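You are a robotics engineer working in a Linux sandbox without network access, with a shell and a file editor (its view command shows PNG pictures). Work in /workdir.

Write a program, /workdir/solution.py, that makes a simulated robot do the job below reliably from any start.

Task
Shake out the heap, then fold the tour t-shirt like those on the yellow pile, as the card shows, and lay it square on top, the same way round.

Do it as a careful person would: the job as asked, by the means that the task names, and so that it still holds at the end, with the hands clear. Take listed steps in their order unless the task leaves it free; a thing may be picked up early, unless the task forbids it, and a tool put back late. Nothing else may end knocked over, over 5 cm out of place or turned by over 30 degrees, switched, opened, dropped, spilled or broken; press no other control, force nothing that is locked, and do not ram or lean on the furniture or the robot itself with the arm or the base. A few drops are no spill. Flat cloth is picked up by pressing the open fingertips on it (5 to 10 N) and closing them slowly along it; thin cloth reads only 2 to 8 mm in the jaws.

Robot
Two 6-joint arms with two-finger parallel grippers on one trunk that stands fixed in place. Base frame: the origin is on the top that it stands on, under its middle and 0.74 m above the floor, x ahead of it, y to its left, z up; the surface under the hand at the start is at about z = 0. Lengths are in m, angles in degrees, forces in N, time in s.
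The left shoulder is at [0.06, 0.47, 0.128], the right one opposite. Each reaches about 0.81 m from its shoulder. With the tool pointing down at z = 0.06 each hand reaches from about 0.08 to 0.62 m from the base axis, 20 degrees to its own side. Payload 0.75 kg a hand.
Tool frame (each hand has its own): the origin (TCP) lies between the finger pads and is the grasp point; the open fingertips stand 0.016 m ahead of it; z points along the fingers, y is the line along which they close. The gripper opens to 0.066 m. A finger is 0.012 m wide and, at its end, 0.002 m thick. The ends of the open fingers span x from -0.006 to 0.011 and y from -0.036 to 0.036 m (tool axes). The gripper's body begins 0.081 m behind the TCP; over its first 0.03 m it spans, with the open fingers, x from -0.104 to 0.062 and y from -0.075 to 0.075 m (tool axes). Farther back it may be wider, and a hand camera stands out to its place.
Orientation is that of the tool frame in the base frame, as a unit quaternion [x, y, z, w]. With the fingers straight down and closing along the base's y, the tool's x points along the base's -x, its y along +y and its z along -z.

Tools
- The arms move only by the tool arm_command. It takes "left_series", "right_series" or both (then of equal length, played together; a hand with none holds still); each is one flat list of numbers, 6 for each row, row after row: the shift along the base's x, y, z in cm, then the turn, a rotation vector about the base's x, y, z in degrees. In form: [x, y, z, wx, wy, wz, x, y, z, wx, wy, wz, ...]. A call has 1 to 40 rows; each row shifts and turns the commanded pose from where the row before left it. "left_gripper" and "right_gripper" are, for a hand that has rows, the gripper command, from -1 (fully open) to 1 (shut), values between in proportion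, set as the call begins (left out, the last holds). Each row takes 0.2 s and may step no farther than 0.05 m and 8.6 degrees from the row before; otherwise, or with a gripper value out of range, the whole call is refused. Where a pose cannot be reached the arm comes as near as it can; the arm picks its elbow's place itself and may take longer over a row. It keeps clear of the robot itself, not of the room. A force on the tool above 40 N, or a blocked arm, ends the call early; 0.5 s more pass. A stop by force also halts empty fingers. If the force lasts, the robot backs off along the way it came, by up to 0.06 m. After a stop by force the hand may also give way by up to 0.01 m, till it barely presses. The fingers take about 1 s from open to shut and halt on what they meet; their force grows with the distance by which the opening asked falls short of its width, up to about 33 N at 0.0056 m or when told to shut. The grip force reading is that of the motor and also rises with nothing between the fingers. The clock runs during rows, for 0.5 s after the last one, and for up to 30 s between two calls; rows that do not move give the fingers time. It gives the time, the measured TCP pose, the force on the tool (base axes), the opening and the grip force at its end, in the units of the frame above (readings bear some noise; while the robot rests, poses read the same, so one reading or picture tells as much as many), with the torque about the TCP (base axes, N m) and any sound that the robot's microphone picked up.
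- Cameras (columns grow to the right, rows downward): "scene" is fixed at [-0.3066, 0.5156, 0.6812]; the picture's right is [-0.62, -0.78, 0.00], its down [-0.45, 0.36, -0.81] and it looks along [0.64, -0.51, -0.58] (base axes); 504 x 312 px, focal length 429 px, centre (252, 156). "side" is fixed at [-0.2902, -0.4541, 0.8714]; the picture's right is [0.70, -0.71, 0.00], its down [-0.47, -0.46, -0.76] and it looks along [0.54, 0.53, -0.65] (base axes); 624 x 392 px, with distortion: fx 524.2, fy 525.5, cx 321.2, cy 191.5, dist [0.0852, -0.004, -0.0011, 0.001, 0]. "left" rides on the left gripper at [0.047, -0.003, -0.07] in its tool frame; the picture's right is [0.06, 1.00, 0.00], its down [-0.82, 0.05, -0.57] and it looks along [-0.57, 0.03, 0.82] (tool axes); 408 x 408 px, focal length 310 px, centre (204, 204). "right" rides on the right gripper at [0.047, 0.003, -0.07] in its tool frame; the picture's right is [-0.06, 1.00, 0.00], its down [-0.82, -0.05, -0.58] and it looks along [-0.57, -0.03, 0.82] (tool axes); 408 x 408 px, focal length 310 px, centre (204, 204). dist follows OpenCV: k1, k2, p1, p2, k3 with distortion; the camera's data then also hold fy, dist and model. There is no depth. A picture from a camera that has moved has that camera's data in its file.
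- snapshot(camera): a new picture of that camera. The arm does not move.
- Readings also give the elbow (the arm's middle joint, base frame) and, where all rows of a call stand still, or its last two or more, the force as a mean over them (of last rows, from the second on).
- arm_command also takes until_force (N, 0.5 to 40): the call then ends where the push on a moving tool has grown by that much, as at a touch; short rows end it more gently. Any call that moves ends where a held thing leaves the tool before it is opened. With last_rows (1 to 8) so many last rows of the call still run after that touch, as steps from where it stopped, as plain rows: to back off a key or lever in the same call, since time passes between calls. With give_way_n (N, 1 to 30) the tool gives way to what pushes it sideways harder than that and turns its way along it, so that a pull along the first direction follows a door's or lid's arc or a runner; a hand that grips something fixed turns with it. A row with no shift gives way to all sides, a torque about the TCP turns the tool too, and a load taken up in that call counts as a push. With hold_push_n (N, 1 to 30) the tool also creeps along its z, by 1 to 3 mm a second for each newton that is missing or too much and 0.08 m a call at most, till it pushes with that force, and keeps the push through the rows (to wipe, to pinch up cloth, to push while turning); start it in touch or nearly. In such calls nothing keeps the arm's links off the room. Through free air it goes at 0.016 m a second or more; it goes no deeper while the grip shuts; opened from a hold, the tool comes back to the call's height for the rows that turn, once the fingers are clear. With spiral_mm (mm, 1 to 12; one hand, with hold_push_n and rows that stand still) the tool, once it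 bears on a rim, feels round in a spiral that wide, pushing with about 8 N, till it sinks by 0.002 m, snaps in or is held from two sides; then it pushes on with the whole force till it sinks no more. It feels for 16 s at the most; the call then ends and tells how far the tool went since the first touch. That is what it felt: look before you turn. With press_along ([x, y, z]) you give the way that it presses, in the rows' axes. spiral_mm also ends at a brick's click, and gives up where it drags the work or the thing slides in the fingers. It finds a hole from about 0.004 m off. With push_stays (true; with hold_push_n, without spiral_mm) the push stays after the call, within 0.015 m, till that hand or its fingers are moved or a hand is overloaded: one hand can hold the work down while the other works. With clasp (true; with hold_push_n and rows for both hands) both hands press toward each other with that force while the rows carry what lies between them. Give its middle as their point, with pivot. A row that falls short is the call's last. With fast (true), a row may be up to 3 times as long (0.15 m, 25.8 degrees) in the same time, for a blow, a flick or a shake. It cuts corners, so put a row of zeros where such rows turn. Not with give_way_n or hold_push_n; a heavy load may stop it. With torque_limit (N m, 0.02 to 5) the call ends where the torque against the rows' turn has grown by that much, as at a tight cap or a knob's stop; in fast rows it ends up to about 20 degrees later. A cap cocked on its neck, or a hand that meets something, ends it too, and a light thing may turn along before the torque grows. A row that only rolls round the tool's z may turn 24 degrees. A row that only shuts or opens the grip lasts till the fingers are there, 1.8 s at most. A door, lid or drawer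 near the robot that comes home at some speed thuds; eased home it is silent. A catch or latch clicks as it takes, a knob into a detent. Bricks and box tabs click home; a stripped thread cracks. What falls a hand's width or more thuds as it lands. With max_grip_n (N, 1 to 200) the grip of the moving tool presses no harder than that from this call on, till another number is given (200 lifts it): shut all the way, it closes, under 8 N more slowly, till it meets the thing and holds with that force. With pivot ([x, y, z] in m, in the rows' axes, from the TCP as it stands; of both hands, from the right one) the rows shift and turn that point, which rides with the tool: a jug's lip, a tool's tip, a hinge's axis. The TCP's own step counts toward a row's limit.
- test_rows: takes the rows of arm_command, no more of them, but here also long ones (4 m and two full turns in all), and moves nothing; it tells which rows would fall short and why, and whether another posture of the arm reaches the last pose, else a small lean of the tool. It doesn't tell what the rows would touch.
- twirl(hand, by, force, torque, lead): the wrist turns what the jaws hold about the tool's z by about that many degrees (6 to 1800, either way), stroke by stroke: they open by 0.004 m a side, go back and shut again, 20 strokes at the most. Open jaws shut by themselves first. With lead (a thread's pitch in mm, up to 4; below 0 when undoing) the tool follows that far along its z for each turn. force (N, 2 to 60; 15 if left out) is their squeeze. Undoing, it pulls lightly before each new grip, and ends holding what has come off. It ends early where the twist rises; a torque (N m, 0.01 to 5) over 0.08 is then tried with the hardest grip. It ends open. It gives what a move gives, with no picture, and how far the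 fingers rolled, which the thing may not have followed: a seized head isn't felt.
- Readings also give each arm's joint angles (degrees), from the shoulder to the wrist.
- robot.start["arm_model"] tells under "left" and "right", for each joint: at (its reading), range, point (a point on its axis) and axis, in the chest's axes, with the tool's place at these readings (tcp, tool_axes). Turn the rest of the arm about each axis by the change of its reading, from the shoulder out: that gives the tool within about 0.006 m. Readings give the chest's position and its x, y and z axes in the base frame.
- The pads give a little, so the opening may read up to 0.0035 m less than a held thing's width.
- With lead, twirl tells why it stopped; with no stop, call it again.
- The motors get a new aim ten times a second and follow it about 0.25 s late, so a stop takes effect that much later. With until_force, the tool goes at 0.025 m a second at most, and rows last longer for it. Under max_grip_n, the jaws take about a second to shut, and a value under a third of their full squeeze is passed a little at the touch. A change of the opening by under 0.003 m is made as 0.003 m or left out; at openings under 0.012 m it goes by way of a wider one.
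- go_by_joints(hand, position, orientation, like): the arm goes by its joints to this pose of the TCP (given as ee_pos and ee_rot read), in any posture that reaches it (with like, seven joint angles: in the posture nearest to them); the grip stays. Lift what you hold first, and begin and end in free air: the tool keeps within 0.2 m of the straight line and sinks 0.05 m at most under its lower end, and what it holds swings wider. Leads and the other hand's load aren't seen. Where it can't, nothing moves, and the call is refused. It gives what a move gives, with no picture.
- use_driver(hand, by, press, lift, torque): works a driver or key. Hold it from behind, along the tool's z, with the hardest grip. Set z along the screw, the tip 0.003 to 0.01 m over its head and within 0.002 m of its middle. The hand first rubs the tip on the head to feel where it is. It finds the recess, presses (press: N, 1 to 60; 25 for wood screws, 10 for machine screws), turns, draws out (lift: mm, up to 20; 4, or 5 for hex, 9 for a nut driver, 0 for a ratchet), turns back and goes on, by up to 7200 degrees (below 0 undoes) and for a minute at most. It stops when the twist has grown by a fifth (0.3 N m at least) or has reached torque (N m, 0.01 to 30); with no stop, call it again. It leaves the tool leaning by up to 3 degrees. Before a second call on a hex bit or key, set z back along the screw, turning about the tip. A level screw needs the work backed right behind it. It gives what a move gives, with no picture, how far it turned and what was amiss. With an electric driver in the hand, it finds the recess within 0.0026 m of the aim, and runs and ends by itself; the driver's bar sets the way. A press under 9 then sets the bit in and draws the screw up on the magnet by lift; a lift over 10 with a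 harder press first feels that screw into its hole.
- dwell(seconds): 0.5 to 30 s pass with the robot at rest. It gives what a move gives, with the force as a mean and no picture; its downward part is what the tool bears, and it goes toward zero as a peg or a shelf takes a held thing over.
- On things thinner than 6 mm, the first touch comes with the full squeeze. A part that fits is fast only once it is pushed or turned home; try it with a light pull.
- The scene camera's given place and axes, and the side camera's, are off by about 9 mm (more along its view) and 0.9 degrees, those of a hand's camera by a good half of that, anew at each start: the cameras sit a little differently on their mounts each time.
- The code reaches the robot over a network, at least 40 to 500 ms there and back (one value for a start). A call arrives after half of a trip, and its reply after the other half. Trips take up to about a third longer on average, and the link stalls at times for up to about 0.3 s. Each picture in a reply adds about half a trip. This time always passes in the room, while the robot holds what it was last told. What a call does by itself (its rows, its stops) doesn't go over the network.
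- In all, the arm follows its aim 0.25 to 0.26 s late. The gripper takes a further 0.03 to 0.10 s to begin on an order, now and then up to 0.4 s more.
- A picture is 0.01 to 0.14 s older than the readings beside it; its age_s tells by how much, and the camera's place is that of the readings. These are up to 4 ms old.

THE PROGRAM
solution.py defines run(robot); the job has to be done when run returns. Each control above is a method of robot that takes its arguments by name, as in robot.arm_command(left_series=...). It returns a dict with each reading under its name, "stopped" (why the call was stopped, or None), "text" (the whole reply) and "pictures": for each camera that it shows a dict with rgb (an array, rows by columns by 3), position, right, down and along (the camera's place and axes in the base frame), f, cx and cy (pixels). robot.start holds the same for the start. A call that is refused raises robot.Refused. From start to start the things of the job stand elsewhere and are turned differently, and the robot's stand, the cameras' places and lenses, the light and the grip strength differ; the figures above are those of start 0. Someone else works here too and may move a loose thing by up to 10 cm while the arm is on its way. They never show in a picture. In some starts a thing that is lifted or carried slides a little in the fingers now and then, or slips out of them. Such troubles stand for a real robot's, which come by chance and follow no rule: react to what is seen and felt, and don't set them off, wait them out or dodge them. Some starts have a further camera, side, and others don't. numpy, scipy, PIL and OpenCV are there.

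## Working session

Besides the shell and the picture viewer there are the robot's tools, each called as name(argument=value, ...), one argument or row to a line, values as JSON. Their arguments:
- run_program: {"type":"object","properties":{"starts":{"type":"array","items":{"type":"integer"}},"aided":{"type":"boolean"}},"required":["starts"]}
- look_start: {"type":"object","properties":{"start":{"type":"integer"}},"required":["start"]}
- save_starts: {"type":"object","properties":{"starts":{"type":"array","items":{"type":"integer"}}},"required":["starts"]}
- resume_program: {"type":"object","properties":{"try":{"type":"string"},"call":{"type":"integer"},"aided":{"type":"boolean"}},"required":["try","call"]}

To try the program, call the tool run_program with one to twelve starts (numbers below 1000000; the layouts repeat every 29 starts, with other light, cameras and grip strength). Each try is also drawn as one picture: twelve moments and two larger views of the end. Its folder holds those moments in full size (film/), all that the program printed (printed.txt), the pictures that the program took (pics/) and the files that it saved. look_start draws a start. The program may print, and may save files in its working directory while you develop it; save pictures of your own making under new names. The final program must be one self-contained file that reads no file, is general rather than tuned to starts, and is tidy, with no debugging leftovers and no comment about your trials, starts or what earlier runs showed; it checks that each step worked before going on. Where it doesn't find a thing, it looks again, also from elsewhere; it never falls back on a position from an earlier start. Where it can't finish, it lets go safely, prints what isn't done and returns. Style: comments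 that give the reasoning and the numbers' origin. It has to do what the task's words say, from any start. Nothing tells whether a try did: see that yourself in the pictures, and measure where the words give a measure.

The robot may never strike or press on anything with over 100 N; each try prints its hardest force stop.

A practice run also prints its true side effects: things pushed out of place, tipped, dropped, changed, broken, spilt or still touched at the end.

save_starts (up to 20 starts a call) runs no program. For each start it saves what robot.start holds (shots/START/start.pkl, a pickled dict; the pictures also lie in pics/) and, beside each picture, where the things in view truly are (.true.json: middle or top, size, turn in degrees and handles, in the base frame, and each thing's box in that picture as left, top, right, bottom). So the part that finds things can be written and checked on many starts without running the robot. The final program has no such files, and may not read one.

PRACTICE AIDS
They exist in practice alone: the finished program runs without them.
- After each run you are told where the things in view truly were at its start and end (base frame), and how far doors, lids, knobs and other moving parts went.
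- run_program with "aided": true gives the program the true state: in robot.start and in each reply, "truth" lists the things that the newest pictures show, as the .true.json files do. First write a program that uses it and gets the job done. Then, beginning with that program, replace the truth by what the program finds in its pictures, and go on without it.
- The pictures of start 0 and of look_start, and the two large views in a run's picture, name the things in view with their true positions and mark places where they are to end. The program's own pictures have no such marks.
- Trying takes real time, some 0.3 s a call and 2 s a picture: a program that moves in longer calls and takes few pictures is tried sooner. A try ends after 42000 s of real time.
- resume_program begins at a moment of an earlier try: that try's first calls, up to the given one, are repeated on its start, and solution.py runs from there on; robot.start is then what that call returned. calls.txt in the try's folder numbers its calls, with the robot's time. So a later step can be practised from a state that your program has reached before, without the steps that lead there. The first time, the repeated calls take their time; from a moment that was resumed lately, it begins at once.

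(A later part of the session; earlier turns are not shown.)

```bash
cd /workdir; cat src/74_fold.py src/76_stack.py src/78_run.py src/50_table.py
```

```text
# ----------------------------------------------------------------- folding

TAPER = 0.020       # each side is folded in this much more at the hem, where a narrow flap would spring back
SIDE_LOOP = {"right": -0.005, "left": 0.01}   # cloth that a fold's rounding takes up
STRIP_EDGE, BUNDLE_EDGE = 0.005, 0.01       # the heights at which the folded edges are seen
FOLD_LEAN = 45      # fingers that point back lay the cloth that they hold down forward
HEM_SHORT = 0.035   # the hem is laid this far below the collar, which leaves the shoulders bare for the next pinch
HEM_GRIP, HEM_END = 0.026, 0.022        # how far inside the hem it is pinched, and how high it is let go
FOLD_ROOM = 0.018
COLLAR_Y = 0.10     # the right hand can pinch the bundle upright up to here
DRAG_HEIGHT, DRAG_LOSS = 0.2, 0.074     # dragged from so high, the sagging strip spans so much less than its length
WIDTH_SLACK = 0.016


class Folder:
    """Folds the flat shirt as the card shows: the sides with the sleeves in, then the hem to the collar."""

    def __init__(self, job):
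        self.job, self.arms, self.hands = job, job.arms, job.hands
        self.half = job.table.pile.width / 2

    def half_at(self, v):
        """Half the width that the strip is to have so far from the hem."""
        return self.half - TAPER * (1 - v / 0.455)

    def fold_side(self, guess, side):
        """Take hem corner and sleeve tip, draw them out, and carry them in an arc to their mirror images in the fold."""
        hands, seen = self.hands, Spread(self.job.look(), guess)
        lie = seen.lie
        if min(seen.showing[h, side] for h in HANDS) < 0.2:
            raise Trouble("a corner of the shirt does not show")
        hands.pinch({h: seen.spot(h, side, lie.way) for h in HANDS})
        first, ways, normal = {}, {}, unit((0.455, -TAPER))
        for hand in HANDS:
            # The tip that is seen lies 5 mm inside the pattern's, as the cloth's corners are rounded.
            # One that lies farther in may be slack or tucked under, so it is drawn out part of the way.
            due = 0.6 * (CORNER[hand] - 0.005 * OUTWARD[hand]) + 0.4 * lie.local(seen.tips[hand, side]) * (side, 1)
            first[hand] = hands.held[hand] + lie.place(due * (side, 1)) - seen.tips[hand, side]
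            inner = due - CORNER_GRIP * OUTWARD[hand]
            mirrored = inner - normal * (2 * (inner - (self.half_at(0), 0)) @ normal - SIDE_LOOP[hand])
            ways[hand] = lie.place(mirrored * (side, 1)) - first[hand]
        move = self.arms.move()
        for angle in np.linspace(0, np.pi, 10):
            # A half circle would be 0.5 of the way high; a lower arc leaves slack, so the body is not dragged.
            made = (1 - np.cos(angle)) / 2
            move.to({h: hands.carrying(h, first[h] + made * way, 0.012 + 0.004 * made + 0.36 * length(way) * np.sin(angle),
                                       -2 * made * hands.skew(h, lie.way), -unit(way) * FOLD_LEAN * made)
                     for h, way in ways.items()}, rows=1 if angle else 2)
        move.run()
        hands.check(*HANDS)
        return lie

    def fold_sides(self, lie):
        """The near side goes first: drawing it out takes up what slack the laying has left."""
        near = retried(lambda _: self.fold_side(lie, -1))
        seen = Spread(self.job.look(), near)
        u, v = seen.lie.local(seen.patch.points).T
        if any(abs(np.min(u[abs(v - at_v) < 0.04], initial=0) + self.half_at(at_v)) > 0.04 for at_v in (0.1, 0.25, 0.4)):
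            raise Trouble("the first side is not folded along its line")
        return retried(lambda _: self.fold_side(seen.lie, 1))

    def strip(self, way):
        """The shirt with both sides in; its upper half will show, and its lower half has to fit under that."""
        strip = Oblong(self.job.look(STRIP_EDGE), way)
        spare = 2 * self.half - strip.widths
        if (abs(strip.length - SHIRT_LENGTH) > 0.025 or spare.min() < -WIDTH_SLACK
                or spare[5:].min() > WIDTH_SLACK or spare[5:].max() > 2.5 * WIDTH_SLACK):
            raise Trouble("the sides are not folded to the pile's width")
        return strip

    def collar_goal(self, lie):
        """Where along the strip the collar is to be drawn: toward the right arm, as far as the pile allows."""
        table = self.job.table
        v = SHIRT_LENGTH - (lie.place((0, SHIRT_LENGTH))[1] - COLLAR_Y) / lie.axes[1, 1]
        across = np.linspace(-self.half, self.half, 9)
        while v < SHIRT_LENGTH / 2 and sample(table.space, lie.place(
                np.c_[across, np.full(9, v - (SHIRT_LENGTH + HEM_SHORT) / 2 + FOLD_ROOM)])).min() < 0:
            v += 0.005
        return v

    def collar_found(self, strip, guess):
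        """The middle of the strip's collar end after it has been dragged, as the fixed cameras see it."""
        edge = strip.lie.local(strip.patch.edge) - (0, strip.length)
        end = Outline(edge[edge[:, 1] > -0.08][::2], (strip.patch.normals @ strip.lie.axes)[edge[:, 1] > -0.08][::2])
        patch = self.job.shirt_in(self.job.eyes.snap(*self.job.eyes.fixed), STRIP_EDGE + 0.002)
        found = end.refined(guess, patch)
        return found.origin if end.agreement(found, patch).mean() > 0.2 else guess.origin

    def fold_hem(self, way):
        """Draw the strip back by its hem till the right hand can reach the collar, then fold it in half."""
        hands, strip = self.hands, self.strip(way)
        lie, across = strip.lie, strip.widths[0] / 2 - 0.026
        spots = {h: edge_spot(lie.place((side * across, strip.ends_at(side * across)[0])), lie.way + 180, HEM_GRIP, 0.002)
                 for h, side in zip(HANDS, (-1, 1))}
        hands.pinch(spots)

        def pair(v, z, leans=(0.0, 0.0)):
            return hands.pair(lie.place((0, v)), lie.way + 90, 2 * across, z, leans=leans)

        top = self.collar_goal(lie)
        back = top - (strip.length - HEM_GRIP) + DRAG_LOSS
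        move = self.arms.move().to(pair(0.01, 0.06), CALM).to(pair(0.3 * back, 0.85 * DRAG_HEIGHT), CALM)
        move.to(pair(back, DRAG_HEIGHT), CALM).run()
        hands.check(*HANDS)
        # The dragged strip lies along the line from the hands to the collar, where v begins from now on.
        collar = self.collar_found(strip, Lie(lie.place((0, top)), lie.way))
        lie = Lie(collar, heading(collar - lie.place((0, back))))
        fold, last = -strip.length / 2, -HEM_SHORT - HEM_GRIP
        leans = np.array([backward_lean(h, at(lie.place((side * across, last)), HEM_END), lie.way, FOLD_LEAN)
                          for h, side in zip(HANDS, (-1, 1))])
        move = self.arms.move().to(pair(fold, 0.185), CALM)
        for angle in np.linspace(0, np.pi / 2, 8)[1:]:
            # The powers flatten the quarter circle, which leaves slack, so the fold is not dragged.
            move.to(pair(fold + (last - fold) * np.sin(angle)**1.3, HEM_END + (0.185 - HEM_END) * np.cos(angle)**1.3,
                         leans * np.sin(angle)), rows=1)
        move.run()
        hands.check(*HANDS)
        hands.let_go(sweep=at(0.03 * lie.axes[:, 1], 0))
        return lie.way
# ---------------------------------------------------------------- stacking

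BUNDLE_U = 0.058        # the bundle is held beside the collar, so far from its middle line
HEM_DEPTHS = (0.033, 0.042, 0.026)      # how much of the hem the pinch takes, try by try
BOTH_HALVES = 0.005     # the jaws read up to 4.5 mm on one half of the bundle, and 6 mm or more on both
SHRINK = 0.018          # carrying and laying shorten the bundle by so much
SIZE_SLACK = 0.02
STACK_END, STROKE_HEIGHT = 0.026, 0.011        # the fingertips' heights over the pile
TAUT = 0.004
# Over the pile the fingers lean toward each other: 20 degrees or more, and the left ones up to 45 to reach so far.
# Cloth that was pinched less slanted than that is twisted toward the middle, which bunches the collar.
SLANT = {"left": -48, "right": 32}


class Stacker:
    """Lays the folded shirt on the pile, and checks how it lies there."""

    def __init__(self, job):
        self.job, self.arms, self.hands = job, job.arms, job.hands
        self.lifted = False     # whether the shirt has been on its way to the pile

    def lift(self, lie, size, grip):
        """Pinch both halves at the collar end, size from the fold; returns the move that lifts them."""
        hands, pile, hanging = self.hands, self.job.table.pile, size - grip
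        opening = np.clip(grip - 0.012, 0.04, FULL_OPENING)
        spots = {h: Step(lie.place((side * BUNDLE_U, hanging)), lie.way, opening, SLANT[h])
                 for h, side in zip(HANDS, (1, -1))}
        hands.pinch(bound_for(spots, {h: pile.lie.place((side * BUNDLE_U, 0.07)) for h, side in zip(HANDS, (-1, 1))}))
        if min(map(self.arms.width, HANDS)) < BOTH_HALVES:
            raise Missed("a hand has only one half of the bundle")
        self.lifted = True
        move = self.arms.move()
        # Going back toward the fold while rising peels the bundle off without dragging it.
        for share, z in ((1.05 - 0.05 * STAY, 0.05), (0.7, 0.7 * hanging), (0.35, hanging + 0.09)):
            move.to(hands.pair(lie.place((0, share * hanging)), lie.way - 90, 2 * BUNDLE_U, z), CALM)
        return move

    def over_pile(self, v, z, lean=FOLD_LEAN, sags=(0.0, 0.0), wider=0.0):
        pile = self.job.table.pile
        return self.hands.pair(pile.lie.place((0, v)), pile.lie.way + 90, 2 * BUNDLE_U + TAUT + wider,
                               pile.height + z + np.mean(sags), sags[0] - sags[1], -lean * pile.lie.axes[:, 1], least_apart=20)

    def lay(self, move, hanging):
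        """Set the hanging bundle down fold first and go on toward the pile's collar, which brings the print up."""
        # The fold's rounding ends 4 mm beyond the length that hung. Setting it
        # down a little too far back leaves the last bit to be drawn straight.
        fold = 0.004 - self.job.table.pile.length / 2
        first, last = fold - 0.013, fold + hanging
        move.to(self.over_pile(0.08, hanging + 0.06, 0), CALM).to(self.over_pile(first, hanging + 0.04), CALM).run()
        self.hands.check(*HANDS)
        # From hands that are not level the bundle would hang askew.
        sags = [self.arms.sag(h) for h in HANDS]
        move = self.arms.move().to(self.over_pile(first, hanging + 0.04, sags=sags), rows=1).wait(2 * ROW)
        move.to(self.over_pile(first, hanging - 0.015, sags=sags), rows=2)
        for made in np.linspace(0, 1, 9)[1:]:
            z = STACK_END + (hanging - 0.015 - STACK_END) * (1 - made)**0.9
            move.to(self.over_pile(first + made * (last - first), z, sags=sags), rows=1)
        move.run()
        self.hands.check(*HANDS)
        self.hands.let_go()

    def smooth(self):
        """Stroke the shirt lightly from the print out over its shoulders, which unrolls the flaps that were held."""
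        arms = self.arms
        arms.move().to(self.over_pile(0.0, 0.12)).to(self.over_pile(0.0, 0.065)).run({h: 0.0 for h in HANDS})
        sags = [arms.sag(h) for h in HANDS]
        move = arms.move().to(self.over_pile(0.0, STROKE_HEIGHT, sags=sags), GENTLE)
        move.to(self.over_pile(0.135, STROKE_HEIGHT, sags=sags, wider=0.03), GENTLE).by(UP * 0.08, speed=CALM).run()
        self.hands.let_go()

    def carry(self, way, depth):
        """Take the bundle from the table to the pile."""
        bundle, pile = Oblong(self.job.look(BUNDLE_EDGE), way), self.job.table.pile
        size = np.mean([bundle.ends_at(side * BUNDLE_U)[1] for side in (1, -1)])
        if max(abs(size - SHRINK - pile.length), abs(bundle.widths.max() - pile.width)) > SIZE_SLACK:
            raise Trouble("the folded shirt is not of the pile's size")
        self.job.check_pile()
        # The hem's place follows from the bundle's length; the fold's rounding takes up 1 cm.
        grip = np.clip(2 * size - SHIRT_LENGTH + 0.01, 0.015, 0.06) + depth
        self.lay(self.lift(bundle.lie, size, grip), size - grip)

    def misses(self):
        """How far the print is from that of the pile, how much higher, and how far each side stands out."""
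        pile = self.job.table.pile
        pictures, label = self.job.print_near(pile.lie.origin)
        if label is None:
            raise Trouble("the print does not show on top")
        uv = pile.lie.local(self.job.eyes.top(pictures, (label[2] + pile.height) / 2).cloth_at(label).points)
        offset = pile.lie.local(label[:2]) - (0, pile.length / 2 - SHIRT_LENGTH + PRINT[1])
        return offset, label[2] - pile.height, np.r_[-uv.min(axis=0), uv.max(axis=0)] - np.tile((pile.width / 2, pile.length / 2), 2)

    def stack(self, way):
        retried(lambda depth: self.carry(way, depth), HEM_DEPTHS)
        self.job.undone = "the shirt is not square on the pile"
        self.smooth()
        offset, thickness, out = self.misses()
        if abs(offset).max() > 0.02 or out.max() > 0.025 or thickness > 0.05:
            raise Trouble("the shirt does not lie square on the pile")
# -------------------------------------------------------------- all in turn

MOST_FAILURES = 8


def attempt(job, spreader, stacker, again):
    """Spread, fold and stack the shirt, from wherever it lies."""
    job.hands.put_down()
    if job.table is None:
        job.survey()
    # After a failure the shirt may lie on the pile and hide its print.
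    elif again and not job.check_pile() and (stacker.lifted or not job.beside_pile(job.overview())):
        stacker.lifted = False
        job.undone = "the shirt is neither spread, folded nor on the pile"
        spreader.stretch(retried(lambda _: spreader.take_back()))
    stacker.lifted = False
    lie, folder = spreader.spread(), Folder(job)
    job.undone = "the shirt is neither folded nor on the pile"
    way = folder.fold_sides(lie).way
    way = retried(lambda _: folder.fold_hem(way))
    job.undone = "the shirt is not on the pile"
    stacker.stack(way)


def run(robot):
    job = Job(robot)
    spreader, stacker, reason = Spreader(job), Stacker(job), None
    for failures in range(MOST_FAILURES):
        try:
            job.check_time()
            attempt(job, spreader, stacker, failures > 0)
            reason = None
            break
        except TimeoutError as error:
            reason = error
            break
        except (Trouble, robot.Refused, ValueError, IndexError) as error:     # the last two: an outline that makes no sense
            reason = error
    job.hands.put_down()
    job.arms.go(PARK)
    if reason:
        print(f"Not done: {job.undone} ({reason}).")
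# ---------------------------------------------------------- shirt and table

# The flat shirt in metres, as measured from above: u across from the middle, v up from the hem.
HEM, SLEEVE, SEAM = np.array([0.168, 0.0]), np.array([0.271, 0.365]), np.array([0.165, 0.437])
SHIRT_LENGTH = 0.472
COLLAR = [(0.063, SHIRT_LENGTH), (0.025, 0.459)]
SHIRT = Shape([HEM, (0.168, 0.285), (0.218, 0.272), SLEEVE, SEAM, *COLLAR])
PRINT = np.array([0.0, 0.318])


class Pile:
    """The folded shirts: how the top one lies (v toward its collar), its size and its height."""

    def __init__(self, eyes, pictures):
        self.label = self.find_label(eyes, pictures)
        if self.label is None:
            raise Trouble("the pile's print is not seen")
        self.height = self.label[2]
        patch = eyes.top(pictures, self.height).cloth_at(self.label)
        centre, sides, angle = cv2.minAreaRect(patch.outline.astype(np.float32))
        # The print sits toward the fold, away from the collar.
        quarter = max(range(4), key=lambda k: toward(angle + 90 * k) @ (centre - self.label[:2]))
        self.length, self.width = sides[quarter % 2], sides[1 - quarter % 2]
        # The corners are rounded, so the sides lie some 3 mm inside the rectangle round them.
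        u, v = self.width / 2 - 0.004, self.length / 2 - 0.003
        self.lie = Shape([(u, -v), (u, v)]).refined(Lie(centre, angle + 90 * quarter), patch)

    @staticmethod
    def find_label(eyes, pictures):
        """The point, 1.5 to 12 cm above the table, at which most sight lines to a print meet, or None."""
        lines = [(p.pos, unit(p.rays(pixel))) for p in pictures for pixel in eyes.prints(p, 0.04)]
        origins, rays = np.reshape(lines, (-1, 2, 3)).transpose(1, 0, 2)
        across = np.eye(3) - rays[:, :, None] * rays[:, None]

        def meeting(used):
            return np.linalg.solve(across[used].sum(axis=0), np.einsum("kij,kj->i", across[used], origins[used]))

        points = [meeting([i, j]) for i in range(len(rays)) for j in range(i) if rays[i] @ rays[j] < 0.98]
        groups = [length(np.einsum("kij,kj->ki", across, p - origins)) < 0.005 for p in points if 0.015 < p[2] < 0.12]
        return meeting(max(groups, key=sum)) if max(map(sum, groups), default=0) > 1 else None

    def mask(self, margin):
        return polygon(self.lie.place(np.array([[1, 1], [1, -1], [-1, -1], [-1, 1]])
                                      * (self.width / 2 + margin, self.length / 2 + margin)))


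class Table:
    """Where the table is free, and the place on it at which the shirt can lie flat."""

    def __init__(self, pile, top):
        self.pile, self.top = pile, top
        free = top.seen.copy()
        for mask in patches(top.yellow):
            free |= mask
        free = shrink(grow(free, 6), 4) & ~pile.mask(0.006)
        self.space = distance_to(~free) - distance_to(free)
        # What hides the wood beyond the work area is the card, which leans back by 20 degrees.
        card = ~free & ~pile.mask(0.02) & (GRID[..., 0] > 0.4) & (abs(GRID[..., 1]) < 0.4)
        foot = GRID[::4, ::4][card[::4, ::4]]
        self.room = Room([at(p + (0.34 * z, 0), z) for z in np.arange(0, 0.28, 0.018) for p in foot]
                         + [at(p, pile.height) for p in GRID[::4, ::4][pile.mask(0)[::4, ::4]]])
        self.layout = self.find_layout()

    def find_layout(self):
        """The hem goes toward the right arm, which has to reach its corners, the sleeves to the left arm."""
        origins = np.mgrid[0.16:0.36:0.005, -0.12:0.1:0.005].reshape(2, -1).T
        found = []
        for way in range(74, 107, 4):
            points = origins[:, None] + Lie((0, 0), way).place(SHIRT.points[::2])
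            spare = sample(self.space, points).min(axis=1)
            # Within 14 cm of its own shoulder the left hand could not take the near sleeve.
            sleeves = origins + Lie((0, 0), way).place(SLEEVE * (-1, 1))
            spare = np.minimum(spare, length(sleeves - SHOULDER["left"][:2]) - 0.14)
            worth = np.minimum(spare, 0.025) + 0.2 * np.minimum(spare, 0.05) - 0.1 * origins[:, 1] - abs(way - 92) / 3000
            found.append((worth.max(), Lie(origins[worth.argmax()], way)))
        return max(found, key=lambda f: f[0])[1]
```

```bash
cd /workdir; cat src/40_see.py
```

```text
# ------------------------------------------------------------------ seeing

GRID = map_xy(np.indices(MAP_SHAPE)[::-1].transpose(1, 2, 0))     # table coordinates of all map cells
NORMAL_WEIGHT = 0.015     # when outlines are compared, 10 degrees between them count as 2.6 mm


def yellowness(rgb):
    """Log of green over blue, which shade leaves alone: grey 0, wood near 0.4, the shirts over 0.7."""
    soft = blur(rgb, 0.7) + 6
    return np.log(soft[..., 1] / soft[..., 2])


def polygon(corners):
    mask = np.zeros(MAP_SHAPE, np.uint8)
    cv2.fillPoly(mask, [np.round(map_cell(corners) * 16).astype(np.int32)], 1, shift=4)
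    return mask > 0


def patches(mask):
    """The connected parts of a mask with their holes filled, largest first."""
    outlines = cv2.findContours(mask.astype(np.uint8), cv2.RETR_EXTERNAL, cv2.CHAIN_APPROX_NONE)[0]
    return [cv2.drawContours(np.zeros(mask.shape, np.uint8), [c], 0, 1, -1) > 0
            for c in sorted(outlines, key=cv2.contourArea, reverse=True)[:6] if cv2.contourArea(c) > 12]


def area(mask):
    return mask.sum() * CELL**2


def distance_to(mask):
    return cv2.distanceTransform((~mask).astype(np.uint8), cv2.DIST_L2, 5) * CELL


def sample(image, xy):
    """A map's values at table points."""
    cells = np.clip(np.round(map_cell(xy)).astype(int), 0, np.subtract(MAP_SHAPE[::-1], 1))
    return image[cells[..., 1], cells[..., 0]]


class Eyes:
    """Takes pictures and tells cloth from wood in them."""

    def __init__(self, arms):
        self.arms = arms
        self.fixed = [n for n in arms.robot.start["pictures"] if n not in HANDS]
        self.wood = {}

    def snap(self, *names):
        shots = [Picture(n, self.arms.robot.snapshot(camera=n)["pictures"][n]) for n in names]
        return [self.arms.calibration.correct(p) for p in shots]

    def learn_wood(self, pictures):
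        """Each camera has its own colour cast: take the commonest tint within the arms' reach."""
        near = length(GRID - (0.3, 0.0)) < 0.33
        for name in {p.name for p in pictures}:
            tints = np.concatenate([p.on_map(yellowness(p.rgb))[near] for p in pictures if p.name == name])
            counts, edges = np.histogram(tints, np.arange(0.24, 0.6, 0.02))
            self.wood[name] = edges[counts.argmax()] + 0.01

    def excess(self, picture):
        return yellowness(picture.rgb) - self.wood[picture.name]

    def top(self, pictures, z=0.003):
        return Top([(p, self.excess(p)) for p in pictures], z)

    def prints(self, picture, z):
        """Pixels of the round prints in a picture: holes in the yellow that are 8 cm across."""
        outlines, nesting = cv2.findContours((self.excess(picture) > 0.1).astype(np.uint8),
                                             cv2.RETR_CCOMP, cv2.CHAIN_APPROX_NONE)
        found = []
        for k, outline in enumerate(outlines):
            if nesting[0, k, 3] >= 0 and len(outline) > 30:
                rim = picture.on_plane(outline[:, 0], UP * z)[:, :2].astype(np.float32)
                centre, radius = cv2.minEnclosingCircle(rim)
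                if 0.03 < radius < 0.055 and cv2.contourArea(rim) > 0.65 * np.pi * radius**2:
                    moments = cv2.moments(rim)
                    found.append(picture.project(at((moments["m10"], moments["m01"]), 0) / moments["m00"] + UP * z))
        return found


class Top:
    """The table from above, put together from pictures as if all in them lay at the height z."""

    def __init__(self, views, z):
        total, tint = np.full(MAP_SHAPE, 1e-6, np.float32), np.zeros(MAP_SHAPE, np.float32)
        self.rgb = np.zeros(MAP_SHAPE + (3,), np.float32)
        self.bare = np.zeros(MAP_SHAPE, bool)
        for picture, excess in views:
            # Robot, card and print are greyer than wood; their blurred rims would pass for wood.
            clear = picture.on_map(shrink(excess > -0.11, 3).astype(np.float32), z) > 0.99
            here = picture.on_map(excess, z)
            self.bare |= clear & (here < 0.1)
            # The steepest view counts by far the most, as it shifts raised cloth the least.
            weight = clear * np.exp(-5 * length(GRID - picture.pos[:2]) / picture.pos[2]).astype(np.float32)
            total += weight
            tint += weight * here
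            self.rgb += weight[..., None] * picture.on_map(picture.rgb, z)
        self.seen = total > 2e-6
        self.rgb /= total[..., None]
        self.bare = grow(shrink(self.bare, 1), 1)
        self.yellow = (tint / total > 0.19) & ~self.bare     # halfway between wood and cloth

    def cloth_at(self, xy):
        for mask in patches(self.yellow):
            if sample(mask, xy):
                return Patch(mask, self)
        raise Trouble("no cloth is seen round the print")


class Patch:
    """A piece of cloth seen from above: its mask, and its outline with the outward normals."""

    def __init__(self, mask, top):
        self.mask, self.top = mask, top
        found = cv2.findContours(mask.astype(np.uint8), cv2.RETR_EXTERNAL, cv2.CHAIN_APPROX_NONE)[0]
        cells = max(found, key=len)[:, 0]
        self.outline = map_xy(cells)
        normals = unit(sample(np.dstack(np.gradient(blur(mask, 2))), self.outline))
        # Where something hides the cloth, the mask's outline is not the cloth's edge.
        true = sample(grow(top.bare, 3), self.outline)
        self.edge, self.normals = (self.outline + normals * CELL / 2)[true], normals[true]
        self.points = GRID[mask]
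        self.centre = self.points.mean(axis=0)
        self.search = cKDTree(np.c_[self.edge, NORMAL_WEIGHT * self.normals])

    def tip_toward(self, direction, near=None, within=np.inf):
        """The point that sticks out farthest in a direction, of those near a place."""
        points = self.outline if near is None else self.outline[length(self.outline - near) < within]
        return points[np.argmax(points @ direction)] if len(points) else None

    def farthest_from(self, xy):
        return self.outline[np.argmax(length(self.outline - xy))]

    def nearest_to(self, xy):
        return self.outline[np.argmin(length(self.outline - xy))]

    def outward_at(self, tip):
        """The heading in which a corner points."""
        near = length(self.points - tip)
        return heading(tip - self.points[near < near.min() + 0.05].mean(axis=0))

    def squareness(self, tip):
        """1 for a square corner, less for a bunched or a blunt one; its rounded tip makes 90 degrees look like 98."""
        ring = np.array([toward(a) for a in range(0, 360, 4)])
        angles = np.array([4 * sample(self.mask, tip + r * ring).sum() for r in (0.025, 0.05)])
        return (np.minimum(angles, 98) / np.maximum(angles, 98)).min()


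class Lie:
    """How a flat thing lies: its origin and the heading of its v axis; u runs to the right of v."""

    def __init__(self, origin, way):
        self.origin, self.way = np.asarray(origin, float), way
        self.axes = rz(way - 90)[:2, :2]

    def place(self, uv):
        return self.origin + np.asarray(uv) @ self.axes.T

    def local(self, xy):
        return (np.asarray(xy) - self.origin) @ self.axes


class Outline:
    """Points of a flat thing's edge with their outward normals, in its own axes."""

    def __init__(self, points, normals):
        self.points, self.normals = np.array(points), np.array(normals)

    def misses(self, lie, patch):
        """For each point of the outline, how far the nearest edge point is, and which it is."""
        return patch.search.query(np.c_[lie.place(self.points), NORMAL_WEIGHT * self.normals @ lie.axes.T])

    def agreement(self, lie, patch):
        """For each point of the outline, from 0 to 1 how well the patch's edge follows it."""
        return np.exp(-(self.misses(lie, patch)[0] / 0.008)**2)

    def refined(self, lie, patch, tolerances=(0.02, 0.014, 0.01, 0.01, 0.008, 0.008)):
        """The lie, moved step by step onto the parts of the edge that are near."""
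        for tolerance in tolerances:
            miss, nearest = self.misses(lie, patch)
            weight = np.exp(-(miss / tolerance)**2)
            slopes = np.c_[self.normals, (self.points[:, ::-1] * (-1, 1) * self.normals).sum(axis=1)]
            off = ((lie.local(patch.edge[nearest]) - self.points) * self.normals).sum(axis=1)
            step = np.linalg.solve(slopes.T * weight @ slopes + np.diag([1, 1, 0.02]), slopes.T * weight @ off)
            lie = Lie(lie.place(step[:2]), lie.way + np.degrees(step[2]))
        return lie


class Shape(Outline):
    """A symmetric outline, given by the corners of its right half from the bottom up."""
    SPACING = 0.005

    def __init__(self, half):
        self.corners = np.vstack([half, np.array(half)[::-1] * (-1, 1)])
        points, normals, telling = [], [], []
        for a, b in zip(self.corners, np.roll(self.corners, -1, axis=0)):
            n = max(round(length(b - a) / self.SPACING), 1)
            points += [a + (b - a) * (k + 0.5) / n for k in range(n)]
            normals += [unit((b - a)[::-1] * (1, -1))] * n
            telling += [min(np.sqrt(20 / n), 1)] * n      # any fold could pass for a long straight side
        super().__init__(points, normals)
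        self.telling = np.array(telling)

    def matched(self, lie, patch, weights=1.0):
        """The length of outline that the patch's edge follows."""
        return (weights * self.agreement(lie, patch)).sum() * self.SPACING

    def likeness(self, lie, patch):
        """What speaks for a lie, less what speaks against it: a part folded over stays inside the outline."""
        outside = distance_to(polygon(lie.place(self.corners)))[patch.mask]
        return self.matched(lie, patch, self.telling) - 15 * area(outside > 0.012) - 1.5 * outside.max()

    def fitted(self, patch, ways):
        """The lie, of about these headings, that matches most of the edge.

        Each edge point votes for where the shape's middle would be if it were
        a point of the shape with the same normal.
        """
        middle, found = self.points.mean(axis=0), []
        points, normals = patch.edge[::3], patch.normals[::3]
        bins = np.arange(-0.24, 0.241, 0.008)
        for way in ways:
            axes = Lie((0, 0), way).axes
            i, j = np.nonzero(normals @ axes @ self.normals.T > 0.97)
            votes = points[i] - (self.points[j] - middle) @ axes.T - patch.centre
            counts = blur(np.histogram2d(*votes.T, bins=(bins, bins), weights=self.telling[j])[0], 0.7)
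            peak = bins[list(np.unravel_index(counts.argmax(), counts.shape))] + 0.004
            found.append((counts.max(), Lie(patch.centre + peak - axes @ middle, way)))
        best = [self.refined(lie, patch) for _, lie in sorted(found, key=lambda f: -f[0])[:30]]
        return max(best, key=lambda lie: self.likeness(lie, patch))


class Oblong:
    """A folded shirt seen from above, measured along its own middle line; its origin is its lower end."""

    def __init__(self, patch, way):
        self.patch, self.lie = patch, Lie(patch.centre, way)
        for _ in range(3):
            u, v = self.lie.local(patch.points).T
            low, high = np.percentile(v, (0.3, 99.7))
            self.length = high - low + CELL
            # The ends are left out: the corners of hem and shoulders are rounded or slant.
            self.stations = np.linspace(0.1, 0.9, 9) * (self.length - 0.04) + 0.02
            sides = np.array([np.percentile(u[abs(v - low - s) < 0.008], (0, 100)) for s in self.stations])
            slope, middle = np.polyfit(self.stations, sides.mean(axis=1), 1)
            self.lie = Lie(self.lie.place((middle, low - CELL / 2)), self.lie.way - np.degrees(np.arctan(slope)))
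        self.widths = sides[:, 1] - sides[:, 0] + CELL

    def ends_at(self, across):
        """Where the cloth begins and ends along a line that lies so far from the middle line."""
        u, v = self.lie.local(self.patch.points).T
        near = abs(u - across)
        return np.percentile(v[near < near.min() + 0.008], (0, 100)) + (-CELL / 2, CELL / 2)
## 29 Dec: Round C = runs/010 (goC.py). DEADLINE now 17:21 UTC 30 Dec
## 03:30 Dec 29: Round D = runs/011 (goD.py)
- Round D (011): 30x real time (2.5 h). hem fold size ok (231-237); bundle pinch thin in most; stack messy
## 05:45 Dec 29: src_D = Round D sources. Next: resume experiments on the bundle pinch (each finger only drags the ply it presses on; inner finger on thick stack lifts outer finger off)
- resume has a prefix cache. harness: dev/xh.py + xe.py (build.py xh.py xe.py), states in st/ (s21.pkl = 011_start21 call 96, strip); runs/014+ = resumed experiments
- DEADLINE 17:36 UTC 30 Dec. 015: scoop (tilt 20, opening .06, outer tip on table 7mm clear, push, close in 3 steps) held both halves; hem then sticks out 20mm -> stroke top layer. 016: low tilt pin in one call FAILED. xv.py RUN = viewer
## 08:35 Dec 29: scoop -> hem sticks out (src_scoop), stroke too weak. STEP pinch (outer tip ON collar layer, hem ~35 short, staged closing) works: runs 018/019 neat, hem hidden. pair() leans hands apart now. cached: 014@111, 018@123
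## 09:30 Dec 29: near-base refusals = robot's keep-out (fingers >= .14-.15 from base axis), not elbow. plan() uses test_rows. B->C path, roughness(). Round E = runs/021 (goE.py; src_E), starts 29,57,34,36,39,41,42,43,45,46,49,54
```

```bash
cd /workdir/dev; cat tryB.py f1.py lib.py rl.py; cat ed.py; cat r25.py r27.py
```

```text
# tryB.py gofile "[starts]" : the dev runner on the stand-in
from ex import *
import lib
def one(n):
    exec(open(sys.argv[1]).read(),vars(lib)); F=Fake(n%29,n//29); params(F,np.random.default_rng(n)); R=Logged(F,'/tmp/f%d.pkl'%n); vars(lib).update(lib.LANES.get(n,{})); lib.BOTH_HALVES=0
    try: lib.job(R)
    except Exception: R.note('error',text=traceback.format_exc())
    print(n,F.warn,flush=True)
with mp.Pool(2,maxtasksperchild=1) as p: p.map(one,eval(sys.argv[2]),1)
from ex import *
import lib
lib.BOTH_HALVES=0
def one(a):
    n,V=a if isinstance(a,tuple) else (a,{}); old={k:getattr(lib,k) for k in V}; vars(lib).update(V)
    F=Fake(n%29,n//29,aided=False,flat=((.27,-.05),90,1)); J=fastjob(F); L=J.table.layout; F.c.flat(L.origin,L.way,-1); F.c.run(20); params(F,np.random.default_rng(n)); D=Folder(J); S=Stacker(J); ims=[]; log=[]; I=lambda x:(np.array(x)*1e3).round().astype(int).tolist()
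    def rec(t): ims.append(cv2.resize(quick(F.c,centre=(*F.c.x[:,:2].mean(0),0),sc=420,size=240),(240,240))); cv2.putText(ims[-1],'%d %s'%(n,t),(2,12),0,.42,(255,255,255),1)
    pin=J.hands.pinch
    def pin2(sp):
        rec(''); pin(sp); log.append('/'.join('%.0f,%.0f'%(J.hands.skew(h,sp[h].outward-90),length(J.arms.pose[h][3:5])) for h in sp))
    J.hands.pinch=pin2
    def strip(way): s=Oblong(J.look(.005),way); log.append(I(s.widths[::4])); J.table.pile.width=s.widths.max(); return s
    D.strip=strip
    def fin(): F.idle(.5); x=J.table.pile.lie.local(F.c.x[:,:2])*1e3; rec('u %.0f %.0f v %.0f %.0f z %.0f'%(x[:,0].min(),x[:,0].max(),x[:,1].min(),x[:,1].max(),F.c.x[:,2].max()*1e3)); m=S.misses(); log.append([I(x) for x in m]); return m
    try:
        way=D.fold_hem(D.fold_sides(Spread(J.look()).lie).way); b=Oblong(J.look(.01),way); x=b.lie.local(F.c.x[:,:2]); log.append('len %.0f hem %.0f'%(b.length*1e3,1e3*(x[F.c.uv[:,1]<.001,1].mean()-b.length)))
        J.table.pile.width=b.widths.max(); lib.SLACK=.03; S.carry(way,.033); fin()
    except Exception as x: log.append([l.strip() for l in traceback.format_exc().split('\n')[-4:]] if not isinstance(x,Trouble) else x); rec('err')
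    print(n,'t%.0f'%F.t,{k:v for k,v in F.warn.items()},*log,flush=True); vars(lib).update(old); return (ims+[ims[0]*0]*5)[:5]
if __name__=='__main__': pool(one,eval(sys.argv[1]),10,190)
import os
os.environ.setdefault('OPENBLAS_NUM_THREADS','1')
import glob,pickle,json,sys,time
for _f in sorted(glob.glob('/workdir/src/[1-8]*.py')): exec(compile(open(_f).read(),_f,'exec'))
np.set_printoptions(precision=3,suppress=True,linewidth=220)
sys.path.insert(0,'/workdir/dev')
from m import mont
exec(open('/workdir/dev/logged.py').read())
from lib import *
def L(n,r='007'): return read_log(f'/workdir/runs/{r}_start{n}/log.pkl' if r[0]=='0' else f'/tmp/{r}{n}.pkl')
def lanes(r): return sorted(int(f.split('start')[-1].split('/')[0]) for f in glob.glob(f'/workdir/runs/{r}_start*/log.pkl'))
if __name__=='__main__':
  for n in eval(sys.argv[2]) if len(sys.argv)>2 else lanes(sys.argv[1]):
    G=L(n,sys.argv[1]); o=['== %d wall %.0f min sim %.0f:'%(n,(G[-1][2]-G[0][2])/60,G[-1][1])]
    for k,t,w,a,r in G:
        if k!='note':
            if r.get('stopped'): o.append('STOP(%s)'%r['stopped'][:40])
            if 'out of reach' in r.get('text',''): o.append('REACH')
            continue
        if a[0]=='cal': o.append('cal(%d,%.2f)'%(r['fit'][0],r['fit'][1]*1e3))
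        if a[0]=='pinch': o.append('%.0f:P[%s]'%(t,' '.join('%s%.1f'%(h[0],r['w'][h]*1e3) for h in r['w'])))
        if a[0]=='look' and r['truth'] and a[1] not in('trail','hang','drag'): o.append('L[%s %.2f]'%(a[1][:5] if a[1]!='spread' else '',r['truth'].get('lies_open',-1)))
        if a[0]=='spread': o.append('m%.2f%s%s'%(r['matched'],'^' if r['up'] else '','r%.1f'%r['rough'] if r.get('rough',9)<3 else ''))
        if a[0]=='trouble': o.append('T(%s)'%r['text'][:40])
        if a[0]=='say': o.append(str(a[1]))
        if a[0]=='error': o.append('|'.join(r['text'].strip().split('\n')[-4:]))
    print(*o)
def sub(f,*pairs):
    p='/workdir/src/'+f; s=open(p).read()
    for a,b in pairs:
        assert s.count(a)==1,(f,a,s.count(a)); s=s.replace(a,b)
    open(p,'w').write(s)
def between(f,a,b,new):
    p='/workdir/src/'+f; s=open(p).read(); i=s.index(a); j=s.index(b,i) if b else len(s); open(p,'w').write(s[:i]+new+s[j:])
# r25.py round "[starts]" : strip, bundle, end (top), end (scene), end (side)
from r5 import *
r=sys.argv[1]; rows=[]
def gam(im): im=im[...,::-1].astype(np.float32); return (255*(im/im.max())**.7).astype(np.uint8)
for n in eval(sys.argv[2]):
    G=L(n,r); S=stages(n,r); ims=[]; p0=[e[4] for e in G if e[0]=='note' and e[3][0]=='pile'][0]; l=Lie(p0['origin'],p0['way'])
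    last=lambda tag:([s for s in S if s['stage'] in tag] or [None])[-1]
    s=last(('side1',)); c=np.array(s['tr']['centre']); ims.append(topview(s,(c[0]+.26,c[1]+.26,c[0]-.26,c[1]-.26),.0013,.008)[0])
    s=last(('hem','stack')); c=np.array(s['tr']['centre']); ims.append(topview(s,(c[0]+.16,c[1]+.16,c[0]-.16,c[1]-.16),.0008,.015)[0])
    s=last(('end',))
    if s:
        c=l.origin; im,q=topview(s,(c[0]+.16,c[1]+.16,c[0]-.16,c[1]-.16),.0008,.06)
        w,h,_=p0['size']; cv2.polylines(im,[np.array([q(p) for p in l.place(np.array([[1,1],[1,-1],[-1,-1],[-1,1]])*(w/2,h/2))])],True,(255,255,255),1); ims.append(im)
        c=np.r_[c,.05]
        for p in s['P']:
            if p.name in('scene','side'):
                u=p.project(c); k=.17*p.lens[0,0]/length(c-p.pos); ims.append(gam(cv2.getRectSubPix(p.rgb,(int(2*k),int(2*k)),tuple(map(float,u)))))
        t=s['tr']; f=lambda x:np.c_[l.local(np.array(x)[:,:2]),np.array(x)[:,2]-.041].__mul__(1e3).round().astype(int).tolist()
        print(n,'size',np.round(p0['size'],3),'corners',f(t['corners']),'own',f(t['own_corners']),'neck',f([t['neck']]),'top',round(t['top_z']*1e3-41))
    ims=[cv2.resize(o,(400,400),interpolation=cv2.INTER_CUBIC) for o in ims]; ims+=[ims[0]*0]*(5-len(ims)); cv2.putText(ims[0],str(n),(3,18),0,.7,(255,255,255),2); rows.append(np.hstack(ims[:5]))
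cv2.imwrite('/workdir/view/a.jpg',np.vstack(rows))
# r27.py round "[starts]" : stack pinch, hang, release
from r5 import *
r=sys.argv[1]; rows=[]
def gam(im): im=im[...,::-1].astype(np.float32); return (255*(im/im.max())**.7).astype(np.uint8)
for n in eval(sys.argv[2]):
    G=L(n,r); C=Calibration(['left','right','scene','side']); ims=[]; state=None; 
    p0=[e[4] for e in G if e[0]=='note' and e[3][0]=='pile'][0]; l=Lie(p0['origin'],p0['way'])
    i0=max(i for i,e in enumerate(G) if e[0]=='note' and e[3][0]=='pinch'); tag='pinch'
    C.errors=[e[4] for e in G if e[0]=='note' and e[3][0]=='cal'][0]['errors']
    for k,t,w,a,rep in G[i0:]:
        if k=='note':
            if a[0]=='release':
                tag='rel'; print(n,'release',{h:(np.r_[l.local((p[:3]+TIP*axes_of(h,p)[:,2])[:2]),p[2]-.041]*1e3).round() for h,p in rep['pose'].items()},rep['w'])
            if a[0]=='look' and a[1]=='hang':
                t=rep['truth']; f=lambda x:np.c_[l.local(np.array(x)[:,:2]),np.array(x)[:,2]-.041].__mul__(1e3).round().astype(int).tolist()
                print(n,'hang corners',f(t['corners']),'own',f(t['own_corners']),'neck',f([t['neck']]),{h:(np.r_[l.local((p[:3]+TIP*axes_of(h,p)[:,2])[:2]),(p[:3]+TIP*axes_of(h,p)[:,2])[2]-.041]*1e3).round() for h,p in rep['pose'].items()})
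        if k=='arm_command':
            if tag=='rel': break
            tag='hang'
        if k=='snapshot':
            p=C.correct(Picture(a['camera'],rep['pictures'][a['camera']]))
            if p.name in HANDS: im=gam(p.rgb[40:380,34:374])
            elif p.name=='scene' or tag=='hang':
                c=np.r_[l.origin,.07] if tag=='rel' else np.r_[l.place((0,-.12)),.17]; u=p.project(c); k=.17*p.lens[0,0]/length(c-p.pos); im=gam(cv2.getRectSubPix(p.rgb,(int(2*k),int(2*k)),tuple(map(float,u))))
            else: continue
            im=cv2.resize(im,(285,285),interpolation=cv2.INTER_CUBIC); cv2.putText(im,'%d %s %s'%(n,tag,p.name),(3,18),0,.6,(255,255,255),2); ims.append(im)
    rows.append(np.hstack((ims+[ims[0]*0]*7)[:7]))
cv2.imwrite('/workdir/view/a.jpg',np.vstack(rows))
```

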